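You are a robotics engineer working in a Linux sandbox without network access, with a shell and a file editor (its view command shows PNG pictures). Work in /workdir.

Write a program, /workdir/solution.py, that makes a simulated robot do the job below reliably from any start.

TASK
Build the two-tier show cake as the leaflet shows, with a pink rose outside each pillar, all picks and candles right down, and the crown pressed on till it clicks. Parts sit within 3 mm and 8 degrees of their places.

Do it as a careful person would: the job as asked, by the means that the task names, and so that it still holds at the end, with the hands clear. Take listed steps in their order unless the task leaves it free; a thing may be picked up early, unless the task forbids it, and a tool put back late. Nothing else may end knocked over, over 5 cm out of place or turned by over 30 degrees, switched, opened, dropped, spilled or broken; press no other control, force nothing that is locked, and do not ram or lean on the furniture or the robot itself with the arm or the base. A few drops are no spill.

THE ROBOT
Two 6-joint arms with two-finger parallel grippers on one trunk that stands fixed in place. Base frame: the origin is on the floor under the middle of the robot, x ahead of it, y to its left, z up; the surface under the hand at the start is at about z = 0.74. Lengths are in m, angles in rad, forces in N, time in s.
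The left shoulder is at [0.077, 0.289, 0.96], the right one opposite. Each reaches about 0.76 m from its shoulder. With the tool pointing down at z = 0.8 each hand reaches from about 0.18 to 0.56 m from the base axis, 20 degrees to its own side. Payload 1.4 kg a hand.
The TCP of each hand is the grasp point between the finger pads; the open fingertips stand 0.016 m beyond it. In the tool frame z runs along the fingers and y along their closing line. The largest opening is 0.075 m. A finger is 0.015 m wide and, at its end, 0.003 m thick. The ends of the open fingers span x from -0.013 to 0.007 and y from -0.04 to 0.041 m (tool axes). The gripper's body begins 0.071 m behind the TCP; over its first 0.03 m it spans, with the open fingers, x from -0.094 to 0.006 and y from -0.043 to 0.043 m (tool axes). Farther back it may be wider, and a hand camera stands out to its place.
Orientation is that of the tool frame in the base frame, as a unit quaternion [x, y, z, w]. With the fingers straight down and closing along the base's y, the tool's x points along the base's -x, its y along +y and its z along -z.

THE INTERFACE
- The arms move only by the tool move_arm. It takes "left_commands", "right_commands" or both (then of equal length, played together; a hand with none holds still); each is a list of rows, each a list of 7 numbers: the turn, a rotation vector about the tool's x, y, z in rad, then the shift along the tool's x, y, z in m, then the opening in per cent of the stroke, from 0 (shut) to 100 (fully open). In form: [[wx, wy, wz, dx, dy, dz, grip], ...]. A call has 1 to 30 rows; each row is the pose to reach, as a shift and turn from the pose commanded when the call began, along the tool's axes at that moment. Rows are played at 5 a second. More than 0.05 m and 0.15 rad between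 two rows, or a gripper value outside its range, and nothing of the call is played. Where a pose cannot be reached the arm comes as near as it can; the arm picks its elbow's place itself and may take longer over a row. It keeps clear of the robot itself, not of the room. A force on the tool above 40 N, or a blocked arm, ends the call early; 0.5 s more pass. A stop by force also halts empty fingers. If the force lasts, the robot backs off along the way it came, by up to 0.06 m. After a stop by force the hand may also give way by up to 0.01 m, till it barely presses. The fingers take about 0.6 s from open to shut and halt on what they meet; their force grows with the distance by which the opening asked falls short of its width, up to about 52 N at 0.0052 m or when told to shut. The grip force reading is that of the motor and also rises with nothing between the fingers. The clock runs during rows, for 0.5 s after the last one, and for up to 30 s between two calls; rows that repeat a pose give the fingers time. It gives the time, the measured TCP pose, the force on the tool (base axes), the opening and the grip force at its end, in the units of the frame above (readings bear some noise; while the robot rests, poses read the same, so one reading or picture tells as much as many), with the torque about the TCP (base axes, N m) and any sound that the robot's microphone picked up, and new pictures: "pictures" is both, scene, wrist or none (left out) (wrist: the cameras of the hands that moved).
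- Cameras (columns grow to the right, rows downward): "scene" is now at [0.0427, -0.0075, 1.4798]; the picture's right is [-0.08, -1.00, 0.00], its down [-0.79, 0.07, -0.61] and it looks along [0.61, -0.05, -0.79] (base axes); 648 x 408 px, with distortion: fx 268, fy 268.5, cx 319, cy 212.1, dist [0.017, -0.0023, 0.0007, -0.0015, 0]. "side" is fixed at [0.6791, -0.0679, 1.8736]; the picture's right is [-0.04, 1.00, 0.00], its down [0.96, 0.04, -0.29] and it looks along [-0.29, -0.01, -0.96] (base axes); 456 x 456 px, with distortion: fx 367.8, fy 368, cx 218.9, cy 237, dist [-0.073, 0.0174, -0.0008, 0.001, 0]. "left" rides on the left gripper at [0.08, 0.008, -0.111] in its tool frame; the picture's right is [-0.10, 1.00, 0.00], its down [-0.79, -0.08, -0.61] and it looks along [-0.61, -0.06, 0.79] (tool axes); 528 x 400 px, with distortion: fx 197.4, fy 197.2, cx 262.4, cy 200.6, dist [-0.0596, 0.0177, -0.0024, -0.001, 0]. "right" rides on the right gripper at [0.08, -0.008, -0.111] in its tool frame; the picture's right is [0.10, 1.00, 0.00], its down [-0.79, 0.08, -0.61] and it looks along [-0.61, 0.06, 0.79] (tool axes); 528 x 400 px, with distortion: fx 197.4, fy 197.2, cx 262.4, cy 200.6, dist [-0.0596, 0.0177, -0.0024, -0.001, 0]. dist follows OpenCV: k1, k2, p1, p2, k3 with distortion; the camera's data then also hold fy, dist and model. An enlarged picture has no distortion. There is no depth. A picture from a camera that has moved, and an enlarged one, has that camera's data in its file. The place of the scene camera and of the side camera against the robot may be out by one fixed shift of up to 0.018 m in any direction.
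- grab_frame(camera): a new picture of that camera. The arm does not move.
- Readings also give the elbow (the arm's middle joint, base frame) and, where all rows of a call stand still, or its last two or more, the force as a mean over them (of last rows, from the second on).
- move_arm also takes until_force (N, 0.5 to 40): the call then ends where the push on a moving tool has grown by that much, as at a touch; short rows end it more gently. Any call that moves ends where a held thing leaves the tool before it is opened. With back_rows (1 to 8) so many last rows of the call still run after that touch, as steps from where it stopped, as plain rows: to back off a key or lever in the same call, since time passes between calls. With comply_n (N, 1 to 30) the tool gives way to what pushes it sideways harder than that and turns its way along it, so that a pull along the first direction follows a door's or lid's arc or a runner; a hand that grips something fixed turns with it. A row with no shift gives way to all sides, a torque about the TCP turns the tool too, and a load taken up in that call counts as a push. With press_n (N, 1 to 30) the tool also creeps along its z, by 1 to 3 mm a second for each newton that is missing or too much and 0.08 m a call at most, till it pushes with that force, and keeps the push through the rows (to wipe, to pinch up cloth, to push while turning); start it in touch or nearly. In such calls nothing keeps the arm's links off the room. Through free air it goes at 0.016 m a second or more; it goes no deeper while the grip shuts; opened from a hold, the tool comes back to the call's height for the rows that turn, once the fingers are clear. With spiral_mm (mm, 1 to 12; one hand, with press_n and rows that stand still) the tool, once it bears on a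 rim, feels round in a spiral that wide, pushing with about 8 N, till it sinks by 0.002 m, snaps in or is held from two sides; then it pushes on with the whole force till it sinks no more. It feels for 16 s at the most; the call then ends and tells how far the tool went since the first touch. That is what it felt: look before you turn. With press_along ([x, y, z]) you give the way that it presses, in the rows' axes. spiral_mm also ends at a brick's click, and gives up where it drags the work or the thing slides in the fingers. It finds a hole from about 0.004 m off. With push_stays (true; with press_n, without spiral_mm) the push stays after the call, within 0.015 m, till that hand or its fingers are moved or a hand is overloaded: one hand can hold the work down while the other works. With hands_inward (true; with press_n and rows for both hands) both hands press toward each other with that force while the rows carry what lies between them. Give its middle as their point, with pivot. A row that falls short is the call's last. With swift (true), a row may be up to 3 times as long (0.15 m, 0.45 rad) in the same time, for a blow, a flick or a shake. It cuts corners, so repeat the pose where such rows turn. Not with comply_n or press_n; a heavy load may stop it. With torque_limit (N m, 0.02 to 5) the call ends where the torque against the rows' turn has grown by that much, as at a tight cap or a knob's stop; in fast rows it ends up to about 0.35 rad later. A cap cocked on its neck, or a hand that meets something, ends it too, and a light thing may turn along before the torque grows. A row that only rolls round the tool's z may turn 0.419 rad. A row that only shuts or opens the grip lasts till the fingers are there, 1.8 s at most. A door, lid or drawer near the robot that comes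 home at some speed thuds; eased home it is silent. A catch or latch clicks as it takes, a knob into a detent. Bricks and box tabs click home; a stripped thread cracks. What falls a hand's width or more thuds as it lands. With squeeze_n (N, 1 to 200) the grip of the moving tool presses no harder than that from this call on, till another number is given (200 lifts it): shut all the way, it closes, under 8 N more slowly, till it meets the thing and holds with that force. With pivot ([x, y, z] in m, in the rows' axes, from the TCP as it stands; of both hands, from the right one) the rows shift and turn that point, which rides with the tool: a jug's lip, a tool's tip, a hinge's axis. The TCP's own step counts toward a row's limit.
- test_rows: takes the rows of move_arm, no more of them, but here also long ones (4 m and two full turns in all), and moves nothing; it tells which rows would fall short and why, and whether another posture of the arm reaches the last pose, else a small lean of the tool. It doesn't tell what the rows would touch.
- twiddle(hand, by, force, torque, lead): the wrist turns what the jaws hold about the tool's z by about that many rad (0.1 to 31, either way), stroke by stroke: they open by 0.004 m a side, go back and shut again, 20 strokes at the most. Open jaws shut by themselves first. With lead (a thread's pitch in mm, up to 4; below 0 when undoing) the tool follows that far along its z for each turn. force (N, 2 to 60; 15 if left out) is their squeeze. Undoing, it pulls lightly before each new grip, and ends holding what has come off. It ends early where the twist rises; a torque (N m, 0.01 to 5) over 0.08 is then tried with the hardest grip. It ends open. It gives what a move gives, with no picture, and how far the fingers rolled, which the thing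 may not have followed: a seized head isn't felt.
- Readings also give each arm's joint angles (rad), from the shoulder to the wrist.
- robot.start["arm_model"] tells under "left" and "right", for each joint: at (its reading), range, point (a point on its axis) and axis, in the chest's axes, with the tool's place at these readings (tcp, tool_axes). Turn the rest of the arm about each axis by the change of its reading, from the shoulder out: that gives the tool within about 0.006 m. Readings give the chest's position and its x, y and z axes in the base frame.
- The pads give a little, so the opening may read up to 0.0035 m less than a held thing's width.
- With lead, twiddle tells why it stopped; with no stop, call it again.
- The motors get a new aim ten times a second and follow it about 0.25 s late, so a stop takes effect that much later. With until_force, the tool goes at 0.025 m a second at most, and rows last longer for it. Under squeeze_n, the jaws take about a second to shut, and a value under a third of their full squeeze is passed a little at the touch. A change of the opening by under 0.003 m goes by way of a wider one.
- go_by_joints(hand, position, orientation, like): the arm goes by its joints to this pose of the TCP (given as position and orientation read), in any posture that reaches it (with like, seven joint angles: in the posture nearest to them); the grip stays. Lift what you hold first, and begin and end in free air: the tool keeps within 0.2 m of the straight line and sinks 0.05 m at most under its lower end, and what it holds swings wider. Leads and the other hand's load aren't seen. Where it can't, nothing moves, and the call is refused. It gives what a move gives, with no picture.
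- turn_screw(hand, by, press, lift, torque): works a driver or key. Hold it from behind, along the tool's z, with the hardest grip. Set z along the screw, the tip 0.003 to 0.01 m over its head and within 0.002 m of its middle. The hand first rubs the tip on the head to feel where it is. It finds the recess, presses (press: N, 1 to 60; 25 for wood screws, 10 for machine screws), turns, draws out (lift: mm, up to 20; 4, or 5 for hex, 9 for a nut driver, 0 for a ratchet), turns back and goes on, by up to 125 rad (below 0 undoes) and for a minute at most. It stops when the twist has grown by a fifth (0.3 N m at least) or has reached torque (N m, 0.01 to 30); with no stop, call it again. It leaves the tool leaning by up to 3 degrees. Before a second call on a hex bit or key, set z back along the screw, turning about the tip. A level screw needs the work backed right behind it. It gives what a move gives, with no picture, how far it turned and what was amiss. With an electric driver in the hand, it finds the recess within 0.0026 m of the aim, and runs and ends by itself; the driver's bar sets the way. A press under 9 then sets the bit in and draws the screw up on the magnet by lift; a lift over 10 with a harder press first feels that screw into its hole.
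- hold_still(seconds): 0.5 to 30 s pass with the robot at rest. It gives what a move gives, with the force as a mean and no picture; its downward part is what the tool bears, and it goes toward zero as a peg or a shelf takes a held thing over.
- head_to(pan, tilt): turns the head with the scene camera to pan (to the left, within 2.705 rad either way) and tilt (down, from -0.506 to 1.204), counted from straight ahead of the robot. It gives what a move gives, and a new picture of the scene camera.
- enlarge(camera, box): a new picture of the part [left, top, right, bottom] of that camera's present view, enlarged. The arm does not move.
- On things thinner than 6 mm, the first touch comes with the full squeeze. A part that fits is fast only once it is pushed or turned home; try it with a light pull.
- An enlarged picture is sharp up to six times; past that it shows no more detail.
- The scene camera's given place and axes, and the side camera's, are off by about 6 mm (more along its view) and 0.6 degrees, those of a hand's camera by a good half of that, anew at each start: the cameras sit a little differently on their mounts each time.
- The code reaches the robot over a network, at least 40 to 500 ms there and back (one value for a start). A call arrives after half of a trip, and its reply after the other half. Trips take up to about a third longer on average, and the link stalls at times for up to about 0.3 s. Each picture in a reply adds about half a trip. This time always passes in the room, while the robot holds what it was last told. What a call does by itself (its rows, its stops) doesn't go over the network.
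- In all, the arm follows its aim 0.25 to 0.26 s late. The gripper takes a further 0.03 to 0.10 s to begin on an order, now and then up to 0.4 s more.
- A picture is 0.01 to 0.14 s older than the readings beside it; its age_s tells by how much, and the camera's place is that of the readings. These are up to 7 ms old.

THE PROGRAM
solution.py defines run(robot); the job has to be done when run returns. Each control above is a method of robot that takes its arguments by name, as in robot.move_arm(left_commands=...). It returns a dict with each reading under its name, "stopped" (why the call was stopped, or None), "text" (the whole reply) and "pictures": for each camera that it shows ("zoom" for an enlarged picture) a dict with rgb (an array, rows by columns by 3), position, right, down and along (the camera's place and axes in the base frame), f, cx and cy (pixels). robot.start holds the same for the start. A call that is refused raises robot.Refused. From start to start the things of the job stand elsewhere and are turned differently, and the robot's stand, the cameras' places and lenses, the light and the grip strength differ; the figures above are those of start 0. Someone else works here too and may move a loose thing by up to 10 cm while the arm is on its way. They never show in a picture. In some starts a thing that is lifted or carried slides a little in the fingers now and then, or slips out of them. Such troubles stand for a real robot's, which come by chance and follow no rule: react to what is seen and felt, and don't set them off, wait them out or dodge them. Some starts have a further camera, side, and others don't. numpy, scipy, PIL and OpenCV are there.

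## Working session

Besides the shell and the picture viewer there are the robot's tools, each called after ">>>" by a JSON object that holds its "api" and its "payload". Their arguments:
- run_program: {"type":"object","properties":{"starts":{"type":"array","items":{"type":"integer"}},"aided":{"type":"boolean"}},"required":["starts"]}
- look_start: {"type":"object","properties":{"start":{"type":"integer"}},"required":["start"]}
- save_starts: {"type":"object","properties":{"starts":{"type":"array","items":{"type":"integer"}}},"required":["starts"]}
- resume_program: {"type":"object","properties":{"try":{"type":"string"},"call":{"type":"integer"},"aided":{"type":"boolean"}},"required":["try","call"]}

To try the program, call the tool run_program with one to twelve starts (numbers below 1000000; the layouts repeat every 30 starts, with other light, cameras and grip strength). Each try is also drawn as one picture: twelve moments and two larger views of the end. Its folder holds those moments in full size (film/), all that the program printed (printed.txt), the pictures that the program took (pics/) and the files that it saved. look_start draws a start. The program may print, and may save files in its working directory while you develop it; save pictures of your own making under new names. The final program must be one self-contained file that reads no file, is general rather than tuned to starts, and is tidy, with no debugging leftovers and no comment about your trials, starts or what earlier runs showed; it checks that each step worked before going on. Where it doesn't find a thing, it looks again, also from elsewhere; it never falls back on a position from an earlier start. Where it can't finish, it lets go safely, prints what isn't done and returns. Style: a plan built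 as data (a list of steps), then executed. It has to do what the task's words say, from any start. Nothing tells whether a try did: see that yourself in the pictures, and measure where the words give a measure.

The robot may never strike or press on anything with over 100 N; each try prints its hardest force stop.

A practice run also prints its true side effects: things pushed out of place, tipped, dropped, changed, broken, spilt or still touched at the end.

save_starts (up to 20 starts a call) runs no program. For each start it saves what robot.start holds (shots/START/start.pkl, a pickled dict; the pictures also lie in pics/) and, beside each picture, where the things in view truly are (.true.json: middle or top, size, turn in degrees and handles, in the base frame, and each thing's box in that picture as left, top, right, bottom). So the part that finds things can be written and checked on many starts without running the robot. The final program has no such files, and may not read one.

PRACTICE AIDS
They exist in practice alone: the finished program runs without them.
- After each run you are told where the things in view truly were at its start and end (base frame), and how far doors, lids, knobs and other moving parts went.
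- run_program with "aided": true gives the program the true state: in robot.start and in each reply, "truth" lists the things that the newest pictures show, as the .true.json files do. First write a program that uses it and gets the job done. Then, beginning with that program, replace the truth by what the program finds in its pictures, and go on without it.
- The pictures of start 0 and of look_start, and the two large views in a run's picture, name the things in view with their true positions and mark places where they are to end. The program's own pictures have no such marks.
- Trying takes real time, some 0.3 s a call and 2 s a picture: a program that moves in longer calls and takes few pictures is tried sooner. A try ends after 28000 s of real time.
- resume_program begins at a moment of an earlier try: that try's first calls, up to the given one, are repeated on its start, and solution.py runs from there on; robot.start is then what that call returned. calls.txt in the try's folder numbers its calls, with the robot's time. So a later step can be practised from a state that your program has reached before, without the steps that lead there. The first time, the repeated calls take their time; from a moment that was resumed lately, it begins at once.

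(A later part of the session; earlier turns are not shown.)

```bash
cd /workdir; sed -n 1,400p src/d_job.py
```

```text
# ---------------------------------------------------------------- the job

RISE = 0.045        # a part is measured from this far above the place where it is taken
HOVER = 0.010       # gap under a pick's tip while it is lined up with its hole
PLAY = 0.016        # how much wider than a part the fingers open
TRIES = 5           # so many failures in a row end the job
LEANS = np.radians(np.arange(24, 53, 4))
STACK = PILLAR.length - PILLAR.pick + PLATE.length      # from the lower tier's top to the upper one's
RACKS = {"left": {PINK: 3, YELLOW: 6, PILLAR: 3}, "right": {CANDLE: 6, CROWN: 1}}

# For calibration: back from the lower tier's middle, height over it, swing aside, the hand's turn, its lean in degrees.
POSTURES = ((0.12, 0.10, 0, 0, 10), (0.085, 0.055, 0, 0, 18), (0.085, 0.06, 0, 0.6, 22), (0.085, 0.06, 0, -0.6, 22),
            (0.22, 0.09, 0, 0, 30), (0.22, 0.11, 0.4, 0, 25), (0.10, 0.11, 0.4, 0, 38), (0.04, 0.13, 0, 0, 35),
            (0.0, 0.07, 0, 0, 45), (-0.06, 0.07, 0, 0, 28), (-0.06, 0.065, 0, 0, 14))


def clearance(points, columns):
    """The least gap between points and upright columns (x, y, top, radius)."""
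    beside = apart(points[:, None], columns[:, :3]) - columns[:, 3]
    return np.maximum(beside, points[:, None, 2] - columns[:, 2]).min(initial=1.0)


def gripping(part, foot, R):
    """The tool's pose that takes a part standing at foot."""
    return Pose(foot + UP * part.hold - R @ GRIP, R)


def bearing(tool):
    """The direction, seen from above, in which a hand faces."""
    return heading(tool.R[:, 1]) - np.pi / 2


def upright(foot, tool):
    """The pose of a standing part, with its x axis pointing away from the hand."""
    return Pose(foot, spin(UP * bearing(tool)))


class Job:
    def __init__(self, robot):
        self.robot = robot
        self.arms = {hand: Arm(robot, hand) for hand in RACKS}
        self.lower = Tier("lower tier", np.vstack([ring(0.042, 3), ring(0.085, 9)]), [0.0059] * 3 + [0.0044] * 9,
                          2 * np.pi / 3, 0.105, TABLE + 0.066)
        self.upper = Tier("upper tier", ring(0.04, 6), [0.0034] * 6, np.pi / 3, 0.058, RACK_FLOOR + PEG + PLATE.length)
        self.stock = {part: [] for rack in RACKS.values() for part in rack}     # feet of the parts in the racks
        self.white, self.head_shift = np.ones(3), np.zeros(3)
        self.stacked = self.crowned = False
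        self.failures = 0

    # ---- what stands where

    def standing(self):
        """The tiers that have been found and are not in a hand."""
        carried = self.arms["right"].part is POST
        return [tier for tier in ([self.lower] if carried else [self.lower, self.upper]) if tier.pose]

    def columns(self, beside=None):
        """All that stands up, but for what stands at one place, as rows of x, y, top and radius."""
        things = [(foot, part) for part, feet in self.stock.items() for foot in feet]
        tiers = self.standing()
        things += [(tier.seat(hole, part), part) for tier in tiers for hole, part in tier.parts.items()]
        things += [(self.upper.pose.p, POST)] if self.upper in tiers else []
        things += [(self.upper.pose.p + UP * (POST.length - STUD), CROWN)] if self.crowned else []
        rows = [[*foot + UP * part.length, part.radius] for foot, part in things
                if beside is None or apart(foot, beside) > 0.015]
        return np.array(rows + [[*tier.pose.p, tier.radius] for tier in tiers]).reshape(-1, 4)

    def ceiling(self, arm):
        """The height at which a tool and its load pass over everything."""
        below = 0.02 if not arm.part else arm.part.hold + (PLATE.length + 0.025 if arm.part is POST else 0)
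        return self.columns()[:, 2].max(initial=self.lower.level + PILLAR.length - PILLAR.pick) + below + 0.018

    def fly(self, arm, pose):
        arm.travel(pose, self.ceiling(arm))

    def park(self, arm):
        """Takes an arm out of the way: to the side or, with a load, over the place where it took that."""
        rest = Pose(np.array([0.2, 0.43 * arm.side, 1.0]), facing(0, 0))
        if arm.part:
            self.fly(arm, arm.above(arm.source @ arm.held.inverse(), self.ceiling(arm)))
        elif apart(arm.goal.p, rest.p) > 0.03:
            arm.travel(rest, max(rest.p[2], self.ceiling(arm)))

    def choose(self, arm):
        """Makes room for an arm."""
        self.park(self.arms["left" if arm.hand == "right" else "right"])
        return arm

    # ---- looking

    def head_views(self, places):
        """Enlarged views of some places, from several turns of the head."""
        for pan, tilt in ((0.0, 1.0), (0.2, 0.9), (-0.2, 1.1)):
            head = View.of(self.robot.head_to(pan=pan, tilt=tilt)["pictures"]["scene"])
            for place in places:
                box = head.box(np.array([*place[:2], TABLE + 0.06]) + ring(0.21, 8), 0)
                view = View.of(self.robot.enlarge(camera="scene", box=box)["pictures"]["zoom"], self.white)
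                yield replace(view, camera=view.camera + self.head_shift)

    def look_down(self, arm, place, radius):
        """A view of a place from high above it."""
        spot = flat(place - 0.02 * arm.outward(place)) + UP * max(0.95, self.ceiling(arm))
        self.fly(self.choose(arm), arm.above(Pose(spot, facing(arm.azimuth(spot), 0.1)), 0))
        return arm.look(place + ring(radius, 8))

    def all_views(self, places):
        """Views of some places: first the head's, then those of an empty hand."""
        yield from self.head_views(places)
        for place in places:
            place = np.array([*place[:2], TABLE + 0.06])
            arm = min(self.arms.values(), key=lambda arm: (bool(arm.part), apart(place, arm.base)))
            view = self.look_down(arm, place, 0.2)
            self.park(arm)
            yield view

    def find_tier(self, tier, places=()):
        """Finds a tier near some places, or near its last one. Returns the view that showed it."""
        for view in self.all_views(places or [tier.pose.p]):
            pose = locate_tier(view, tier)
            if pose:
                note("found", tier.name, pose.p, pose.yaw, tier.pose and (apart(pose.p, tier.pose.p), wrap(pose.yaw - tier.pose.yaw)))
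                tier.pose = pose
                return view
        raise Trouble("the %s is not to be seen" % tier.name)

    def survey(self):
        """Clears the head's view and finds the tiers."""
        for arm in self.arms.values():
            self.park(arm)
        view = self.find_tier(self.lower, [(0.5, y) for y in (0, 0.25, -0.25)])
        self.white = whiteness(view, self.lower)
        self.find_tier(self.upper, [(0.5, y) for y in (-0.3, 0, 0.3)])

    def sight_holes(self, arm):
        """Looks at the fingertips, and at the lower tier's holes from many postures.

        Returns the sightings and the tier's pose that they give, or None if they do not agree.
        """
        tier, pose, sightings, tips = self.lower, self.lower.pose, [], False
        arm.opening, arm.flaws = STROKE, FLAWS
        for back, up, aside, yaw, lean in POSTURES:
            place = pose.p - back * arm.outward(pose.p) + UP * up
            tool = Pose(place, facing(arm.azimuth(place) + yaw, np.radians(lean)))
            self.fly(arm, arm.above(tool.turned(spin(UP * aside * arm.side), arm.base), 0))
            view = arm.look(pose @ ring(tier.radius, 12), pad=15 if sightings else 40)
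            seen = sight_tier(view, tier, pose)
            if not seen:
                continue
            if not sightings:
                arm.lens = replace(arm.lens, white=whiteness(view, tier, view.camera @ seen))
            sightings.append((arm.q, seen))
            tips = tips or (0.05 < back < 0.1 and arm.find_fingertips())
            pose, misfit = arm.calibrate(sightings, tier.pose, 0.012)
            if misfit.max() > 8:
                arm.flaws = FLAWS
                break
        self.park(arm)
        log("cal", hand=arm.hand, sightings=[(q, seen.p, seen.R) for q, seen in sightings], mount=(arm.mount.p, arm.mount.R), shift=arm.lens_shift)
        note(arm.hand, "calibrated", len(sightings), tips, sightings and misfit.round(1), np.degrees(arm.flaws[:6]).round(1), (arm.flaws[6:]*1e3).round(1), pose.p, pose.yaw)
        return (sightings, pose) if tips and len(sightings) >= 8 and misfit.max() <= 8 else None

    def calibrate_arm(self, arm):
        """Returns sightings of the lower tier at rest, the tier's pose by them, and its pose as the head sees it."""
        for _ in range(3):
            before, result = self.lower.pose, self.sight_holes(arm)
            self.find_tier(self.lower)
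            if result and apart(before.p, self.lower.pose.p) < 0.002:
                return *result, before
        raise Trouble("the %s arm cannot be calibrated" % arm.hand)

    def calibrate(self):
        """Calibrates both arms and the head, so that all three see the lower tier at the same place."""
        results = [self.calibrate_arm(arm) for arm in self.arms.values()]
        shift = np.mean([pose.p - head.p for _, pose, head in results], 0)
        turn = np.mean([wrap(pose.yaw - head.yaw) for _, pose, head in results])
        for arm, (sightings, _, head) in zip(self.arms.values(), results):
            self.lower.pose, _ = arm.calibrate(sightings, level(head.p + shift, head.p[2], head.yaw + turn), 0.0005)
            note("joined", self.lower.pose.p, self.lower.pose.yaw, shift, turn, _.max().round(1), np.degrees(arm.flaws[:6]).round(1), (arm.flaws[10:]*1e3).round(1))
        self.head_shift = self.head_shift + shift
        self.upper.pose += shift

    def take_stock(self, view, wanted):
        """Adds the parts that a view shows standing ready, up to the wanted number of each."""
        wood = view.colour("wood")

        def new(foot):
            return apart(foot, self.lower.pose.p) > 0.135 and foot[0] < 0.65 and all(
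                apart(foot, known) > 0.025 for feet in self.stock.values() for known in feet)

        for part, count in wanted.items():
            feet = [foot for floor in part.floors for foot in spot_parts(view, part, floor) if count and new(foot)
                    and (not part.pick or view.sample(wood, foot + UP * part.pick + ring(part.radius + 0.008, 24)).mean() > 0.25)]
            fits = [(Fit(view, part, level(foot, foot[2], heading(foot - view.camera.p)),
                         [0.005, 0.004, 0.0005, 0.01, 0.01], part.pick), foot[2]) for foot in feet]
            note("   stock", part.name, [(round(fit.share, 2), round(floor, 3)) for fit, floor in fits]) if part is CROWN else 0
            for fit, floor in sorted(fits, key=lambda found: -found[0].share):
                if fit.share > (0.3 if part is CROWN else 0.5) and len(self.stock[part]) < count and new(fit.pose.p):
                    self.stock[part].append(flat(fit.pose.p) + UP * floor)

    def inspect_rack(self, arm):
        """Finds what is left in an arm's rack: roughly with the head's camera, then with the hand's."""
        placed = [part for tier in (self.lower, self.upper) for part in tier.parts.values()]
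        wanted = {part: count - placed.count(part) for part, count in RACKS[arm.hand].items()}
        self.park(self.choose(arm))
        self.stock.update({part: [] for part in wanted})
        middle = np.array([0.44, 0.3 * arm.side, TABLE + 0.05])
        for view in self.head_views([middle]):
            self.take_stock(view, wanted)
            feet = [foot for part in wanted for foot in self.stock[part]]
            if feet:
                middle = np.mean(feet, 0) + UP * 0.04
                break
        note("stock by head", {p.name: len(self.stock[p]) for p in wanted})
        self.stock.update({part: [] for part in wanted})
        for shift in ((-0.02, 0), (0.06, 0), (-0.08, 0), (0, 0.08), (0, -0.08)):
            self.take_stock(self.look_down(arm, middle + [*shift, 0], 0.15), wanted)
            note("stock", {p.name: len(self.stock[p]) for p in wanted})
            if all(len(self.stock[part]) == count for part, count in wanted.items()):
                break

    def check_tier(self, arm, tier):
        """Confirms in a picture that a tier is where it was, and corrects its pose by the holes."""
        view = arm.look(tier.around())
        pose, seen = fit_holes(view, tier, tier.pose, [0.004, 0.004, 0.001, 0.006, 0.006, 0.015])
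        note("   tier", seen, len(tier.empty), ((pose.p - tier.pose.p) * 1e3).round(1), round(evidence(view, tier, pose, seen), 2), pose.p[2].round(4))
        if evidence(view, tier, pose, seen) < 0.45:
            raise Trouble("the %s is not where it was" % tier.name)
        tier.pose = level(pose.p, pose.p[2], pose.yaw)

    # ---- planning

    def stances(self, arm, part, foot, tilt, rise):
        """Costs and tool poses, the best first, for working on a part at foot with tool axes tilt turned about the vertical."""
        columns, shape, rough, options = self.columns(beside=foot), arm.shape(part.width + PLAY), [], []
        liked = (0, 0, 0.5, -0.5)[self.failures % 4]
        for yaw in np.radians(np.arange(-60, 61, 10)):
            tool = gripping(part, foot, spin(UP * (arm.azimuth(foot) + yaw)) @ tilt)
            gap = clearance(tool @ shape, columns)
            sight = min(clearance(np.linspace(foot + UP * part.pick, tool @ arm.eye.p + UP * lift, 30)[4:],
                                  columns[columns[:, 3] < 0.03]) for lift in (0, rise))
            if gap > 0.001:
                rough.append((((yaw - liked) / 0.7) ** 2 + (max(0, 0.009 - gap) / 0.003) ** 2
                              + min(max(0, 0.012 - sight) / 0.003, 7), tool))
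        for cost, tool in sorted(rough, key=lambda option: option[0]):
            elbow = arm.elbow(tool + UP * rise) if len(options) < 4 else 0
            if elbow > BENT and arm.reaches(tool):
                options.append((cost + (max(0, 1.5 * BENT - elbow) / 0.12) ** 2, tool))
        return sorted(options, key=lambda option: option[0])

    def ways(self, arm, part, foot, seat):
        """Costs and tool poses for taking a part at foot so that it can be set at its seat."""
        options = []
        for lean in LEANS:
            ends = self.stances(arm, part, seat, facing(0, lean), part.pick + HOVER + 0.012)
            starts = self.stances(arm, part, foot, facing(0, lean), RISE) if ends else []
            options += [(cost + ends[0][0] + ((lean - 0.5) / 0.18) ** 2, tool) for cost, tool in starts]
        return options

    def plan(self, hand, part, seat):
        """The arm, the part in stock (by its number) and the tool's pose for fetching a part to a seat.

        The arm beside the rack takes the farthest one. If that is awkward, the nearest ones and the other arm are weighed.
        """
        own, feet, options = self.arms[hand], self.stock[part], []
        order = np.argsort(apart(feet, own.base))
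        choices = [(own, order[-1], 0), (own, order[0], 1)]
        choices += [(arm, apart(feet, arm.base).argmin(), 4) for arm in self.arms.values() if arm is not own]
        for arm, number, extra in choices:
            if min((option[0] for option in options), default=np.inf) > 5:
                options += [(cost + extra, arm, number, tool) for cost, tool in self.ways(arm, part, feet[number], seat)]
        for cost, arm, number, tool in sorted(options, key=lambda option: option[0]):
            if arm.allows(tool + UP * RISE, tool):
                note("   plan", arm.hand, round(cost, 1), np.degrees([np.pi - tool.tilt, wrap(bearing(tool) - arm.azimuth(feet[number]))]).round())
                return arm, number, tool
        raise Trouble("there is no way to reach the %s and its place" % part.name)

    # ---- taking and letting go

    def measure(self, arm, part, guess, spread, low, also=()):
        view = arm.look(np.vstack([guess @ part.hull(low), *also]), pad=12)
        return Fit(view, part, guess, spread, low)

    def grasp(self, arm, part, foot, R):
        """Closes the fingers on a part that stands near foot. Returns the part's pose."""
        arm.opening = part.width + PLAY
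        self.fly(self.choose(arm), gripping(part, foot, R) + UP * RISE)
        fit = self.measure(arm, part, upright(foot, arm.tool), [0.005, 0.005, 0.0007, 0.005, 0.005], part.pick)
        note("   above", round(fit.share, 2), fit.pose.p, ((fit.pose.p - foot) * 1e3).round(1))
        if fit.share < 0.35:
            raise Trouble("the %s is not where it was" % part.name)
        for attempt in range(6):
            foot = fit.pose.p
            if attempt > 1:
                arm.nudge(GRIP, foot + UP * part.hold - arm.tool @ GRIP)
            else:
                arm.steer(gripping(part, foot, R) + UP * (0 if attempt else 0.02))
            fit = self.measure(arm, part, upright(foot, arm.tool), [0.001, 0.002, 0.001, 0.005, 0.005], part.pick)
            error = (fit.pose.p + UP * part.hold - arm.tool @ GRIP) @ fit.pose.R
            note("   at", round(fit.share, 2), ((fit.pose.p - foot) @ fit.pose.R * 1e3).round(1), "z", round(fit.pose.p[2] * 1e3, 1), "err", (error * 1e3).round(1))
            if fit.share < 0.3:
                raise Trouble("the %s is not between the fingers" % part.name)
            if (np.abs(error) < np.array([0.002, 0.0008, 0.002]) + 0.0001 * attempt).all():
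                break
        arm.set_fingers(0, squeeze_n=part.squeeze)
        note("   width", arm.width)
        if not part.width - 0.005 < arm.width < part.width + 0.003:
            arm.set_fingers(part.width + PLAY)
            raise Trouble("the fingers did not close on the %s" % part.name)
        return upright(fit.pose.p, arm.tool)

    def lift(self, arm, part, pose):
        """Notes that the fingers have closed on a part at a pose, and lifts it."""
        held = arm.tool.inverse() @ pose
        arm.part, arm.source, arm.held = part, pose, Pose(held.p * [1, 0, 1], held.R)
        arm.go(arm.above(arm.goal, arm.goal.p[2] + max(part.pick + 0.02, 0.04)), step=0.008)
        self.check_grip(arm)

    def fetch(self, hand, part, seat):
        """Takes a part out of a rack, unless a hand holds it already. Returns that arm and the tool's axes for the seat."""
        arm = next((arm for arm in self.arms.values() if arm.part), None)
        if not arm:
            if not self.stock[part]:
                self.inspect_rack(self.arms[hand])
            if not self.stock[part]:
                raise Trouble("no %s is to be seen" % part.name)
            arm, number, tool = self.plan(hand, part, seat)
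            self.lift(arm, part, self.grasp(arm, part, self.stock[part][number], tool.R))
            self.stock[part].pop(number)
        for cost, tool in self.stances(arm, part, seat, arm.held.R.T, part.pick + HOVER):
            note("   put", round(cost, 1), np.degrees(wrap(bearing(tool) - arm.azimuth(seat))).round(), "elbow", round(arm.elbow(tool + UP * (part.pick + HOVER)), 2))
            return arm, tool.R
        self.put_back(arm)
        raise Trouble("the %s, as it is held, cannot be brought to its place" % part.name)

    def check_grip(self, arm):
        part = arm.part
        if arm.width < 0.25 * part.width:
            arm.part = None
            raise Trouble("the %s has slipped from the fingers" % part.name)

    def let_go(self, arm):
        arm.set_fingers(arm.part.width + PLAY)
        arm.part = None

    def withdraw(self, arm, height=0.04):
        arm.go(arm.above(arm.goal, arm.goal.p[2] + height), step=0.012)

    def put_back(self, arm):
        """Sets a held part down where it was taken."""
        tool, part = arm.source @ arm.held.inverse(), arm.part
        self.fly(arm, arm.above(tool, tool.p[2] + part.pick + HOVER + 0.01))
        for gap in (part.pick + HOVER, part.pick + 0.004, -0.002):
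            arm.steer(tool + UP * gap, step=0.004)
        note("put back", ((arm.tool.p - tool.p) * 1e3).round(1))
        self.let_go(arm)
        self.withdraw(arm)

    # ---- setting a part into its place

    def in_hand(self, arm, also):
        """Measures the held part. It is taken to sit as it did, unless the picture shows that it has slid."""
        self.check_grip(arm)
        part, guess = arm.part, arm.tool @ arm.held
        fit = self.measure(arm, part, guess, [0.001, 0.0005, 0.0007, 0.012, 0.015], 0.0, also)
        note("   held", round(fit.share, 2), "moved", ((guess.inverse() @ fit.pose).p * 1e3).round(1), np.degrees(unspin((guess.inverse() @ fit.pose).R)[:2]).round(1), end=" ")
        for spread, doubt in (([0.004, 0.0007, 0.004, 0.04, 0.12], 0.6), ([0.005, 0.001, 0.007, 0.08, 0.3], 0.35)):
            wide = Fit(fit.view, part, guess, spread, 0.0) if fit.share < doubt else fit
            if wide.share > fit.share + 0.1:
                note("SLID", round(wide.share, 2), ((guess.inverse() @ wide.pose).p * 1e3).round(1), np.degrees(unspin((guess.inverse() @ wide.pose).R)[:2]).round(1), end=" ")
                fit, arm.held = wide, arm.tool.inverse() @ wide.pose
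        if fit.share < 0.3:
            raise Trouble("the %s is not to be seen in the fingers" % part.name)
        return fit

    def line_up(self, arm, find_mouth, around):
        """Brings the held part upright, with its foot just over a mouth.

        Returns the foot in the tool's frame as last seen, and the mouth.
        """
        mouth = find_mouth(None)
        for attempt in range(8):
            fit = self.in_hand(arm, [mouth + around])
            mouth, foot = find_mouth(fit.view), arm.tool.inverse() @ fit.pose.p
            error = mouth - fit.pose.p
            note("tilt", np.degrees(fit.pose.tilt).round(1), "err", (error @ fit.pose.R * 1e3).round(1))
            righted = arm.tool.turned(swing(fit.pose.axis, UP), fit.pose.p) + error + UP * HOVER
            shifted = arm.tool + error + UP * HOVER
            if fit.pose.tilt > 0.06 + 0.01 * attempt and arm.reaches(righted):
                arm.steer(righted, hop=True)
            elif apart(error, 0) > 0.006 and arm.reaches(shifted):
                arm.steer(shifted, hop=True)
            elif apart(error, 0) > 0.0007 + 0.0002 * attempt or error[2] < -0.008:
                arm.nudge(foot, error + UP * 0.004)
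            else:
                break
        if fit.pose.tilt > 0.14 or apart(error, 0) > 0.005:
            raise Trouble("the %s cannot be lined up with its place" % arm.part.name)
        return foot, mouth
```

```bash
cd /workdir; sed -n 400,780p src/d_job.py; cat src/z_hook.py
```

```text
        return foot, mouth

    def bring(self, arm, tier, mouth, R):
        """Carries the held part to above a mouth in a tier, and checks the tier on the way down."""
        hovering, marked = Pose(UP * HOVER - R @ arm.held.p, R), tier.pose.inverse() @ mouth
        self.fly(self.choose(arm), arm.above(hovering + mouth, self.ceiling(arm)))
        self.check_grip(arm)
        self.check_tier(arm, tier)
        hovering += tier.pose @ marked
        if arm.goal.p[2] > hovering.p[2] + 0.035:
            arm.go(arm.above(hovering, hovering.p[2] + 0.025), step=0.012)
            self.check_tier(arm, tier)

    def enter(self, arm, R, find_mouth, around, length):
        """Lowers the held part into or onto a mouth by its whole length, trying a little nearer and farther if need be.

        Returns its foot in the tool's frame, and the mouth.
        """
        def aim(view):
            seen = find_mouth(view)
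            sight = arm.tool @ arm.eye.p - seen
            return seen + sight * rise / sight[2] - shift * unit(flat(sight))

        def depth():
            return (mouth - arm.tool @ foot)[2]

        rise = 0.0
        for shift in (0, 0, -0.0015, 0.0015, -0.003, 0.003, 0):
            arm.steer(Pose(aim(None) + UP * HOVER - R @ arm.held.p, R))
            foot, mouth = self.line_up(arm, aim, around)
            R = swing((arm.tool @ arm.held).axis, UP) @ arm.tool.R
            R = R if arm.reaches(Pose(mouth - R @ foot, R)) else arm.tool.R
            arm.nudge(foot, mouth - UP * 0.008 - arm.tool @ foot)
            touch = depth()
            note("   depth", round(depth() * 1e3, 1), ((arm.tool @ foot - mouth) @ (arm.tool @ arm.held).R * 1e3).round(1)[:2], end="")
            if depth() < 0.004:
                arm.nudge(foot, -UP * 0.006)
                note(" then", round(depth() * 1e3, 1), end="")
            if depth() > 0.0035:
                arm.steer(Pose(mouth - UP * (length + 0.003) - R @ foot, R), step=0.005)
                note(" full", round(depth() * 1e3, 1), "off", ((arm.tool @ foot - mouth) @ (arm.tool @ arm.held).R * 1e3).round(1)[:2])
            if depth() > max(0.0035, length - 0.005) or arm.clicked:
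                return foot, mouth
            note("   BLOCKED")
            rise -= touch if -0.005 < touch < 0.001 else 0
            arm.go(arm.above(arm.tool, arm.tool.p[2] + depth() + 0.03), step=0.008)
        raise Trouble("the %s does not go into its place" % arm.part.name)

    def push_home(self, arm, foot, force):
        """Presses the held part down and relaxes again."""
        relaxed = (arm.aim + arm.q) / 2
        arm.press(foot, force)
        arm.ease(relaxed, 0.012)

    def is_down(self, arm, part, seat):
        """Whether a picture shows a pick right down in its hole."""
        fit = self.measure(arm, part, upright(seat, arm.tool), [0.0007, 0.0015, 0.003, 0.02, 0.02], part.pick)
        note("   seated", arm.opening > 0, round(fit.share, 2), ((fit.pose.p - seat) @ fit.pose.R * 1e3).round(1), np.degrees(fit.pose.tilt).round(1))
        return fit.share > 0.3 and fit.pose.p[2] - seat[2] < 0.0025 and fit.pose.tilt < 0.1

    def insert(self, arm, tier, hole, R):
        """Sets the held pick into a hole, presses it down and lets go."""
        def find_mouth(view):
            nonlocal pose
            if view:
                pose, _ = fit_holes(view, tier, pose, [0.003, 0.003, 0.00005, 0.001, 0.001, 0.005])
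                note("*" if hole in _ else "-", end=" ")
            return pose @ tier.holes[hole]

        part = arm.part
        self.bring(arm, tier, tier.pose @ tier.holes[hole], R)
        pose = tier.pose
        foot, _ = self.enter(arm, R, find_mouth, ring(0.012, 8), part.pick)
        seat = find_mouth(None) - UP * part.pick
        for force in (3, 6, 10):
            self.push_home(arm, foot, force)
            if self.is_down(arm, part, seat):
                arm.set_fingers(part.width + PLAY)
                if self.is_down(arm, part, seat):
                    tier.parts[hole], arm.part = part, None
                    return self.withdraw(arm)
                arm.set_fingers(0)
        raise Trouble("the %s does not go right down" % part.name)

    def set_picks(self, hand, part, tier, holes):
        """Fills holes in a tier with parts from the rack beside a hand, the farthest hole first."""
        tier, base = getattr(self, tier), self.arms[hand].base
        while set(holes) & set(tier.empty):
            checkpoint(self)
            order = self.draw_near()
            hole = order(set(holes) & set(tier.empty), key=lambda hole: apart(tier.seat(hole, part), base))
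            note(part.name, hole, "t", self.robot.now, self.robot.n)
            arm, R = self.fetch(hand, part, tier.seat(hole, part))
            self.insert(arm, tier, hole, R)
            self.failures = 0

    # ---- a cake that stands too far away

    def shortfall(self):
        """The shift that the cake needs for the arms to reach all of it."""
        def within_reach(middle):
            for hand, part, radius, height in (("left", PINK, 0.075, 0), ("right", CANDLE, 0.04, STACK)):
                arm = self.arms[hand]
                foot = middle + radius * arm.outward(middle) + UP * (height + HOVER + 0.012)
                if not arm.reaches(gripping(part, foot, facing(arm.azimuth(foot), LEANS[-1]))):
                    return False
            return True

        way = unit(flat([0.4, 0, 0] - self.lower.pose.p))
        return way * next((far for far in np.arange(0, 0.15, 0.005) if within_reach(self.lower.pose.p + far * way)), 0)

    def draw_near(self):
        """Draws a cake that is out of reach nearer by one of its pillars.

        Returns how the next hole is to be chosen by its distance: the nearest if there is no pillar yet to draw it by.
        """
        tier, shift = self.lower, self.shortfall()
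        seats = [tier.seat(hole, PILLAR) for hole, part in tier.parts.items() if part is PILLAR]
        if self.stacked or not shift.any():
            return max
        if not seats:
            return min
        for arm in self.arms.values():
            if arm.part:
                self.put_back(arm)
        seat, shift = max(seats, key=lambda seat: seat @ shift), shift + 0.015 * unit(shift)
        arm = min(self.arms.values(), key=lambda arm: apart(seat, arm.base))
        options = [(cost + lean, tool) for lean in LEANS for cost, tool in self.stances(arm, PILLAR, seat, facing(0, lean), RISE)]
        if not options:
            raise Trouble("the cake is out of reach")
        note("DRAW", shift, arm.hand)
        self.grasp(arm, PILLAR, seat, min(options, key=lambda option: option[0])[1].R)
        end = arm.tool + shift
        for share in (0.5, 0):
            arm.steer(end + -share * shift, step=0.003)
        self.push_home(arm, GRIP, 3)
        arm.set_fingers(PILLAR.width + PLAY)
        tier.pose += shift
        self.withdraw(arm)
        self.park(arm)
        self.find_tier(tier)
        return max

    # ---- the upper tier

    def tier_in_hand(self, arm):
        """Measures the upper tier between the fingers. Returns its pose."""
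        guess = arm.tool @ arm.held
        view = arm.look(guess @ ring(0.05, 12), pad=15)
        pose, seen = fit_holes(view, self.upper, guess, [0.005] * 3 + [0.1] * 3)
        note("   tier in hand", seen, ((guess.inverse() @ pose).p * 1e3).round(1), np.degrees(unspin((guess.inverse() @ pose).R)).round(1), "z", pose.p[2].round(4), "tilt", np.degrees(pose.tilt).round(1))
        if len(seen) < 4:
            raise Trouble("the upper tier is not to be seen in the fingers")
        arm.held = arm.tool.inverse() @ pose
        return pose

    def take_tier(self, arm):
        """Takes the upper tier by its post, so that the hand will be turned little whichever way the pegs lie."""
        upper, seat = self.upper, self.lower.pose.p + UP * STACK
        lean = next((lean for lean in LEANS[2:] if all(
            arm.reaches(gripping(POST, seat, facing(arm.azimuth(seat) + yaw, lean - 0.06)) + UP * 0.04)
            for yaw in (-0.55, 0.55))), LEANS[-1])
        view = self.look_down(arm, upper.pose.p, 0.12)
        pose = locate_tier(view, upper)
        if not pose:
            raise Trouble("the upper tier is not where it was")
        pose, _ = fit_holes(view, upper, pose, [0.02] * 3 + [0.003, 0.003, 0.05])
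        post, heights = pose.p, np.array(POST.floors)
        upper.pose = level(post, heights[np.abs(heights - post[2]).argmin()], pose.yaw)
        yaw = arm.azimuth(post) + wrap(arm.azimuth(seat) - self.lower.pose.yaw + pose.yaw - arm.azimuth(post), np.pi / 3)
        note("   post", post, "lean", np.degrees(lean), "yaw", np.degrees(yaw - arm.azimuth(post)))
        self.lift(arm, POST, Pose(self.grasp(arm, POST, upper.pose.p, facing(yaw, lean)).p, upper.pose.R))

    def find_pegs(self, arm):
        """Shows the held tier's underside to the other hand. Returns the direction of a peg in the tier's frame."""
        other = self.arms["left"]
        spot = flat(self.lower.pose.p) + [-0.05, -0.15, 0.96]
        eye = spot + [-0.1, 0.42, -PLATE.length - 0.008]
        easy = self.tier_in_hand(arm).yaw + arm.azimuth(spot) - bearing(arm.tool)
        pose = level(spot, spot[2], easy + wrap(heading(spot - eye) - easy, np.pi / 3))
        self.fly(arm, pose @ arm.held.inverse())
        self.check_grip(arm)
        arm.steer(pose @ arm.held.inverse())
        R = facing(heading(spot - eye) + 0.55, np.radians(42))
        other.opening = 0.004
        self.fly(other, Pose(eye - R @ other.eye.p, R))
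        plate = self.tier_in_hand(arm) @ Pose(-UP * PLATE.length)
        fit = self.measure(other, PLATE, plate, [0.004, 0.004, 0.004, 0.015, 0.015], -1.0)
        gold = cv2.GaussianBlur(fit.view.colour("gold").astype(np.float32), (0, 0), 0.001 * fit.scale)
        seen = fit.view.sample(gold, fit.pose @ (PEGS - UP * PEG * 0.6))
        note("   pegs", round(fit.share, 2), ((fit.pose.p - plate.p) * 1e3).round(1), seen.round(2))
        self.park(other)
        lead = seen[0::2].sum() - seen[1::2].sum()
        if abs(lead) < 1:
            raise Trouble("the pegs of the upper tier are not to be seen")
        return heading(PEGS[0 if lead > 0 else 1])

    def find_pillars(self, arm):
        """The lower tier's pose as its pillars give it."""
        tier, holes = self.lower, [0, 1, 2]
        seats = np.array([tier.seat(hole, PILLAR) for hole in holes])
        view = arm.look(np.vstack([seat + PILLAR.hull(PILLAR.pick) for seat in seats]))
        axes = spin(UP * heading(tier.pose.p - view.camera.p))
        fits = [Fit(view, PILLAR, Pose(seat, axes), [0.003, 0.003, 0.002, 0.005, 0.005], PILLAR.pick) for seat in seats]
        note("   pillars", [round(fit.share, 2) for fit in fits], [((fit.pose.p - seat) @ axes * 1e3).round(1) for fit, seat in zip(fits, seats)])
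        good = [k for k in holes if fits[k].share > 0.45]
        if len(good) < 2:
            raise Trouble("the pillars are not where they were")
        marks = np.array([[0, 0, PILLAR.pick], [0, 0, PILLAR.length]])

        def placed(x):
            return Pose(tier.pose.p + x[:3], spin(UP * x[3]) @ tier.pose.R)

        def misses(x):
            gaps = [view.project(placed(x) @ (tier.holes[k] - UP * PILLAR.pick + marks)) - view.project(fits[k].pose @ marks)
                    for k in good]
            return np.r_[np.ravel(gaps) / (0.0003 * fits[0].scale), x / [0.005, 0.005, 0.002, 0.05]]

        return placed(least_squares(misses, np.zeros(4), x_scale=0.001).x)

    def lower_tier(self, arm, pose):
        """Lowers the held tier to a pose on the pillars. Returns whether it went right down."""
        for attempt in range(4):
            arm.steer(pose @ arm.held.inverse() + UP * (PEG + HOVER), hop=attempt > 0)
            error = pose.inverse() @ self.tier_in_hand(arm)
            note("   hover", (error.p * 1e3).round(1), np.degrees(unspin(error.R)).round(1))
            if apart(error.p, 0) < 0.0012 and np.linalg.norm(unspin(error.R)) < 0.02:
                break
        arm.steer(pose @ arm.held.inverse() + -UP * 0.004, step=0.003)
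        for _ in range(2):
            arm.go(arm.goal + -UP * 0.006, step=0.003)
        error = pose.inverse() @ self.tier_in_hand(arm)
        note("   down", (error.p * 1e3).round(1), np.degrees(unspin(error.R)).round(1))
        return error.p[2] < 0.005 and error.tilt < 0.05 and apart(error.p, 0) < 0.005

    def set_tier(self):
        """Sets the upper tier down with its pegs in the pillars."""
        arm, upper, lower = self.arms["right"], self.upper, self.lower
        if self.stacked:
            return
        note("upper tier", "t", self.robot.now, self.robot.n)
        self.draw_near()
        if not arm.part:
            self.take_tier(arm)
        peg = self.find_pegs(arm)
        turns = [Pose(UP * STACK, spin(UP * (k * lower.period - peg))) for k in range(3)]
        self.tier_in_hand(arm)
        onto = min(turns, key=lambda onto: abs(wrap(bearing(lower.pose @ onto @ arm.held.inverse()) - arm.azimuth(lower.pose.p))))
        tool = lower.pose @ onto @ arm.held.inverse()
        aside = min((flat(tool.R[:, 1]) * way * 0.135 for way in (-1, 1)), key=lambda shift: apart(tool.p + shift, arm.base))
        self.fly(arm, arm.above(tool + aside, tool.p[2] + 0.055))
        self.check_grip(arm)
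        pose = self.find_pillars(arm) @ onto
        note("   lower", (pose.p - (lower.pose @ onto).p) * 1e3, wrap(pose.yaw - (lower.pose @ onto).yaw))
        arm.go(arm.above(pose @ arm.held.inverse(), tool.p[2] + 0.055), step=0.012)
        if not self.lower_tier(arm, pose):
            raise Trouble("the upper tier does not go down on the pillars")
        arm.set_fingers(POST.width + PLAY)
        arm.held = arm.tool.inverse() @ pose
        rests = self.tier_in_hand(arm)
        note("   rests", (rests.p - pose.p) * 1e3)
        if rests.p[2] - pose.p[2] > 0.005 or rests.tilt > 0.05:
            arm.set_fingers(0)
            raise Trouble("the upper tier does not sit on the pillars")
        upper.level, arm.part, self.stacked = lower.level + STACK, None, True
        upper.pose = level(rests.p, upper.level, rests.yaw)
        self.withdraw(arm, 0.06)

    # ---- the crown

    def set_crown(self):
        """Presses the crown onto the post until it clicks."""
        def find_mouth(view):
            if view:
                fit = Fit(view, POST, upright(post, arm.tool), [0.001, 0.002, 0.0005, 0.005, 0.005], 0.0)
                note("post", round(fit.share, 2), ((fit.pose.p - post) @ fit.pose.R * 1e3).round(1), end=" ")
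                return fit.pose @ (UP * POST.length) if fit.share > 0.4 else post + UP * POST.length
            return post + UP * POST.length

        if self.crowned:
            return
        note("crown", "t", self.robot.now, self.robot.n)
        tier = self.upper
        arm, R = self.fetch("right", CROWN, tier.pose.p + UP * POST.length)
        self.bring(arm, tier, tier.pose.p + UP * POST.length, R)
        view = arm.look(tier.pose.p + POST.hull(), pad=25)
        fit = Fit(view, POST, upright(tier.pose.p, arm.tool), [0.004, 0.004, 0.001, 0.005, 0.005], 0.0)
        note("   post", round(fit.share, 2), ((fit.pose.p - tier.pose.p) @ fit.pose.R * 1e3).round(1))
        post, arm.clicked = fit.pose.p, False
        if fit.share < 0.3:
            raise Trouble("the post is not where it was")
        try:
            foot, _ = self.enter(arm, R, find_mouth, POST.hull() - UP * POST.length, STUD - 0.001)
            for force in (3, 5, 8, 12, 18):
                if not arm.clicked:
                    self.push_home(arm, foot, force)
        finally:
            if arm.clicked:
                self.crowned = True
                self.let_go(arm)
        if not self.crowned:
            raise Trouble("the crown does not click")
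        self.withdraw(arm, 0.05)

    # ---- after a failure

    def clear(self):
        """Takes both hands out of the way."""
        for arm in sorted(self.arms.values(), key=lambda arm: bool(arm.part)):
            if arm.part and arm.width < 0.25 * arm.part.width:
                arm.part = None
            if not arm.part and arm.opening == 0:
                arm.set_fingers(arm.width + PLAY)
            if arm.goal.p[2] < self.ceiling(arm):
                self.withdraw(arm)
            self.park(arm)
            arm.reset()

    def recover(self):
        """Clears the view and looks for the tiers afresh. A part that has failed twice is put back, to be taken anew."""
        self.clear()
        for arm in self.arms.values():
            if arm.part and self.failures % 2 == 0:
                self.put_back(arm)
                self.park(arm)
        self.stock = {part: [] for part in self.stock}
        for tier in [self.upper] if self.stacked else self.standing():
            self.find_tier(tier)

    def carry_out(self, action, arguments):
        """Does a step, and tries again from wherever it failed. Returns whether it is done."""
        for _ in range(100):
            try:
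                if self.failures:
                    self.recover()
                action(self, *arguments)
                self.failures = 0
                return True
            except Exception as trouble:
                print("Trouble:", trouble)
                trace(self)
                self.failures += 1
                if self.failures == TRIES:
                    break
        return False

    def give_up(self):
        """Puts back what the hands hold and takes them away."""
        for arm in self.arms.values():
            for action in [self.withdraw, self.put_back, self.park] if arm.part else [self.park]:
                try:
                    action(arm)
                except Exception as trouble:
                    print("Trouble:", trouble)


PLAN = [
    ("look over the table", Job.survey, ()),
    ("calibrate the arms", Job.calibrate, ()),
    ("set the pillars", Job.set_picks, ("left", PILLAR, "lower", (0, 1, 2))),
    ("set the pink roses", Job.set_picks, ("left", PINK, "lower", (3, 6, 9))),
    ("set the yellow roses", Job.set_picks, ("left", YELLOW, "lower", (4, 5, 7, 8, 10, 11))),
    ("set the upper tier on the pillars", Job.set_tier, ()),
    ("set the candles", Job.set_picks, ("right", CANDLE, "upper", range(6))),
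    ("press the crown on", Job.set_crown, ()),
    ("take the hands away", Job.clear, ()),
]


def run(robot):
    job = Job(robot)
    for done, (_, action, arguments) in enumerate(PLAN):
        if not job.carry_out(action, arguments):
            job.give_up()
            print("Not done:", "; ".join(name for name, _, _ in PLAN[done:]))
            return
    print("The cake is built.")


# ======== development hook (not part of the final program)
import pickle as _pk, traceback as _tb, sys as _sys, time as _time, base64 as _b64, zlib as _z
np.set_printoptions(precision=4, suppress=True, linewidth=200)
_DBG = open('dbg.txt', 'w', buffering=1); _print = print
def note(*a, **k): _print(*a, file=_DBG, **k)
def print(*a, **k): note(*a, **k); _print(*a, **k)
def trace(job):
    e = _sys.exc_info()[1]; print('   @', job.robot.n, type(e).__name__, [(f.name, f.lineno) for f in _tb.extract_tb(e.__traceback__)[2:]][-3:])
    job.robot.enlarge(camera='scene', box=[100, 40, 548, 368])
    for a in job.arms.values(): a.look(box=[0, 0, 528, 400])
_LOG = []; _STATE = None; _STEP = [0]; _SKIP = ()
class _Robot:
    def __init__(s, r): s.r = r; s.start = r.start; s.Refused = r.Refused; s.now = 0; s.n = 0; s.truth = None; s.last = r.start
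    def __getattr__(s, k):
        f = getattr(s.r, k)
        def g(**kw):
            r = f(**kw); s.n += 1; s.now = r.get('time', s.now) or s.now; s.truth = r.get('truth', s.truth)
            extra = [l for l in r['text'].split('\n') if not l.startswith(('left_', 'right_', 'chest', 'head', 'time', 'left joints', 'right joints'))]
            if k in ('move_arm', 'hold_still', 'go_by_joints'):
                s.last = r
                _LOG.append(dict(tag='move', n=s.n, kw=kw, r={a: b for a, b in r.items() if a != 'pictures'}))
                if extra or r['stopped']: note('   !!', s.n, s.now, r['stopped'], extra)
            if k == 'test_rows' and 'fall short' in r['text']: note('   test', r['text'][:110].replace('\n', ' '))
            if k == 'enlarge' and kw['camera'] == 'scene':
                _LOG.append(dict(tag='scene', n=s.n, view=_pack(View.of(r['pictures']['zoom'])), truth=r.get('truth')))
            return r
        return g
def _pack(v): return dict(png=cv2.imencode('.jpg', v.rgb, [cv2.IMWRITE_JPEG_QUALITY, 95, cv2.IMWRITE_JPEG_SAMPLING_FACTOR, cv2.IMWRITE_JPEG_SAMPLING_FACTOR_444])[1], f=v.f, c=v.centre, p=v.camera.p, R=v.camera.R, white=v.white)
_look = Arm.look
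def _look2(s, *a, **k):
    v = _look(s, *a, **k); f = _sys._getframe(1)
    while f.f_code.co_name in ('measure',): f = f.f_back
    _LOG.append(dict(tag=f.f_code.co_name, n=s.robot.n, hand=s.hand, view=_pack(v), tool=(s.tool.p, s.tool.R), q=s.q, aim=s.aim, width=s.width, truth=s.robot.truth, fits=[]))
    return v
Arm.look = _look2
_fit = Fit.__init__
def _fit2(s, view, part, guess, spread, low=-1.0):
    _fit(s, view, part, guess, spread, low)
    for e in _LOG[::-1]:
        if 'view' in e and np.array_equal(e['view']['c'], view.centre):
            e.setdefault('fits', []).append(dict(part=part.name, guess=(guess.p, guess.R), spread=spread, low=low, pose=(s.pose.p, s.pose.R), share=s.share)); e['view']['white'] = view.white; break
Fit.__init__ = _fit2
def _flat(o):
    if isinstance(o, Part): return ('@part', o.name)
    if isinstance(o, _Robot): return ('@robot',)
    if isinstance(o, View): o = replace(o, rgb=np.zeros(o.rgb.shape, np.uint8))
    if isinstance(o, (Job, Arm, Tier, Chain, Pose, View)): return ('@obj', type(o).__name__, {k: _flat(v) for k, v in vars(o).items() if k != 'heard'})
    if isinstance(o, dict): return ('@dict', [(_flat(k), _flat(v)) for k, v in o.items()])
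    if isinstance(o, list): return [_flat(v) for v in o]
    return o
def _unflat(o, r):
    if isinstance(o, list): return [_unflat(v, r) for v in o]
    if not (isinstance(o, tuple) and o and isinstance(o[0], str)): return o
    if o[0] == '@part': return {p.name: p for p in globals().values() if isinstance(p, Part)}[o[1]]
    if o[0] == '@robot': return r
    if o[0] == '@dict': return {_unflat(k, r): _unflat(v, r) for k, v in o[1]}
    x = object.__new__(globals()[o[1]]); x.__dict__.update({k: _unflat(v, r) for k, v in o[2].items()})
    return x
def log(tag, **k): _LOG.append(dict(tag=tag, **k))
def checkpoint(job):
    _LOG.append(dict(tag='state', n=job.robot.n, step=_STEP[0], state=_z.compress(_pk.dumps(_flat(job)))))
_run = run
def run(robot):
    global PLAN, Job
    r = _Robot(robot); t0 = _time.process_time()
    def wrapped(k, f):
        def g(job, *a):
            _STEP[0] = k; checkpoint(job); note('==', PLAN0[k][0], r.n, r.now); return f(job, *a)
        return g
    PLAN0 = list(PLAN); first = 0
    if _STATE:
        first, r.n, blob = _STATE
        job = _unflat(_pk.loads(_z.decompress(_b64.b64decode(blob))), r)
        Job.__init__ = lambda s, robot: s.__dict__.update(job.__dict__)
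    PLAN = [(n, wrapped(k, f), a) for k, (n, f, a) in enumerate(PLAN0) if k >= first and n not in _SKIP]
    try: _run(r)
    except Exception as e:
        print('CRASH', r.n, r.now, repr(e), [(f.name, f.lineno) for f in _tb.extract_tb(e.__traceback__)[2:]])
        try: r.grab_frame(camera='left'); r.grab_frame(camera='right'); r.grab_frame(camera='scene')
        except Exception: pass
    finally:
        _pk.dump(_LOG, open('log.pkl', 'wb')); print('cpu', round(_time.process_time() - t0), 'calls', r.n, 't', r.now)
```

>>> {"api": "resume_program", "payload": {"try": "024_start16", "call": 149, "aided": true}}

```text
start 16: the program ran to its end; ended at 343 s after 86 calls; force stops 0; side effects: none; picture: runs/025_start16/film.png
truly, at the start (base frame, m): lower cake tier middle [0.487, -0.007, 0.773], turned -97.0 degrees; pink sugar rose middle [0.352, 0.316, 0.774], turned -88.0 degrees; yellow sugar rose middle [0.354, 0.258, 0.774], turned -88.0 degrees; yellow sugar rose middle [0.356, 0.2, 0.774], turned -88.0 degrees; pink sugar rose middle [0.41, 0.318, 0.774], turned -88.0 degrees; yellow sugar rose middle [0.412, 0.26, 0.774], turned -88.0 degrees; yellow sugar rose middle [0.414, 0.202, 0.774], turned -88.0 degrees; pink sugar rose middle [0.468, 0.32, 0.774], turned -88.0 degrees; yellow sugar rose middle [0.47, 0.262, 0.774], turned -88.0 degrees; yellow sugar rose middle [0.472, 0.204, 0.774], turned -88.0 degrees; cake pillar middle [0.526, 0.322, 0.785], turned -88.0 degrees; cake pillar middle [0.528, 0.264, 0.785], turned -88.0 degrees; cake pillar middle [0.53, 0.206, 0.785], turned -88.0 degrees; upper cake tier middle [0.514, -0.331, 0.804], turned -100.0 degrees; blue cake candle middle [0.369, -0.238, 0.778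], turned -100.0 degrees; blue cake candle middle [0.361, -0.281, 0.778], turned -100.0 degrees
truly, at the end (base frame, m): lower cake tier middle [0.487, -0.007, 0.773], turned -97.0 degrees; pink sugar rose middle [0.453, 0.071, 0.804], turned -121.0 degrees; yellow sugar rose middle [0.354, 0.258, 0.774], turned -88.0 degrees; yellow sugar rose middle [0.356, 0.2, 0.774], turned -88.0 degrees; pink sugar rose middle [0.436, -0.076, 0.804], turned -67.0 degrees; yellow sugar rose middle [0.412, 0.26, 0.774], turned -88.0 degrees; yellow sugar rose middle [0.414, 0.202, 0.774], turned -88.0 degrees; pink sugar rose middle [0.571, -0.017, 0.804], turned -89.0 degrees; yellow sugar rose middle [0.47, 0.262, 0.774], turned -88.0 degrees; yellow sugar rose middle [0.472, 0.204, 0.774], turned -88.0 degrees; cake pillar middle [0.47, 0.031, 0.815], turned -105.0 degrees; cake pillar middle [0.462, -0.04, 0.815], turned -106.0 degrees; cake pillar middle [0.529, -0.012, 0.815], turned -93.0 degrees; upper cake tier middle [0.514, -0.331, 0.804], turned -100.0 degrees; blue cake candle middle [0.369, -0.238, 0.778], turned -100.0 degrees; blue cake candle middle [0.361, -0.281, 0.778], turned -100.0 degrees
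TEST 0 0.7622956849559394 [-0.0176 -0.366   5.448 ] [1.2, -1.3, -0.2]
TEST 1 0.893256213665584 [0.5561 0.4825 1.2017] [1.1, -0.8, 0.3]
TEST 0 0.801430540420685 [-0.0565 -1.6872  9.3165] [2.7, -4.2, 0.1]
TEST 1 0.955470885351444 [-0.1042 -0.7047  0.5834] [1.0, -1.7, 0.3]
TEST 0 0.7023628966091103 [-0.1946 -0.4901  8.4734] [-1.5, 0.1, 0.4]
TEST 1 0.8675874109706858 [-0.5783 -0.4163  0.9824] [0.1, -0.5, -0.3]
The cake is built.
cpu 13 calls 235 t 343.4
```

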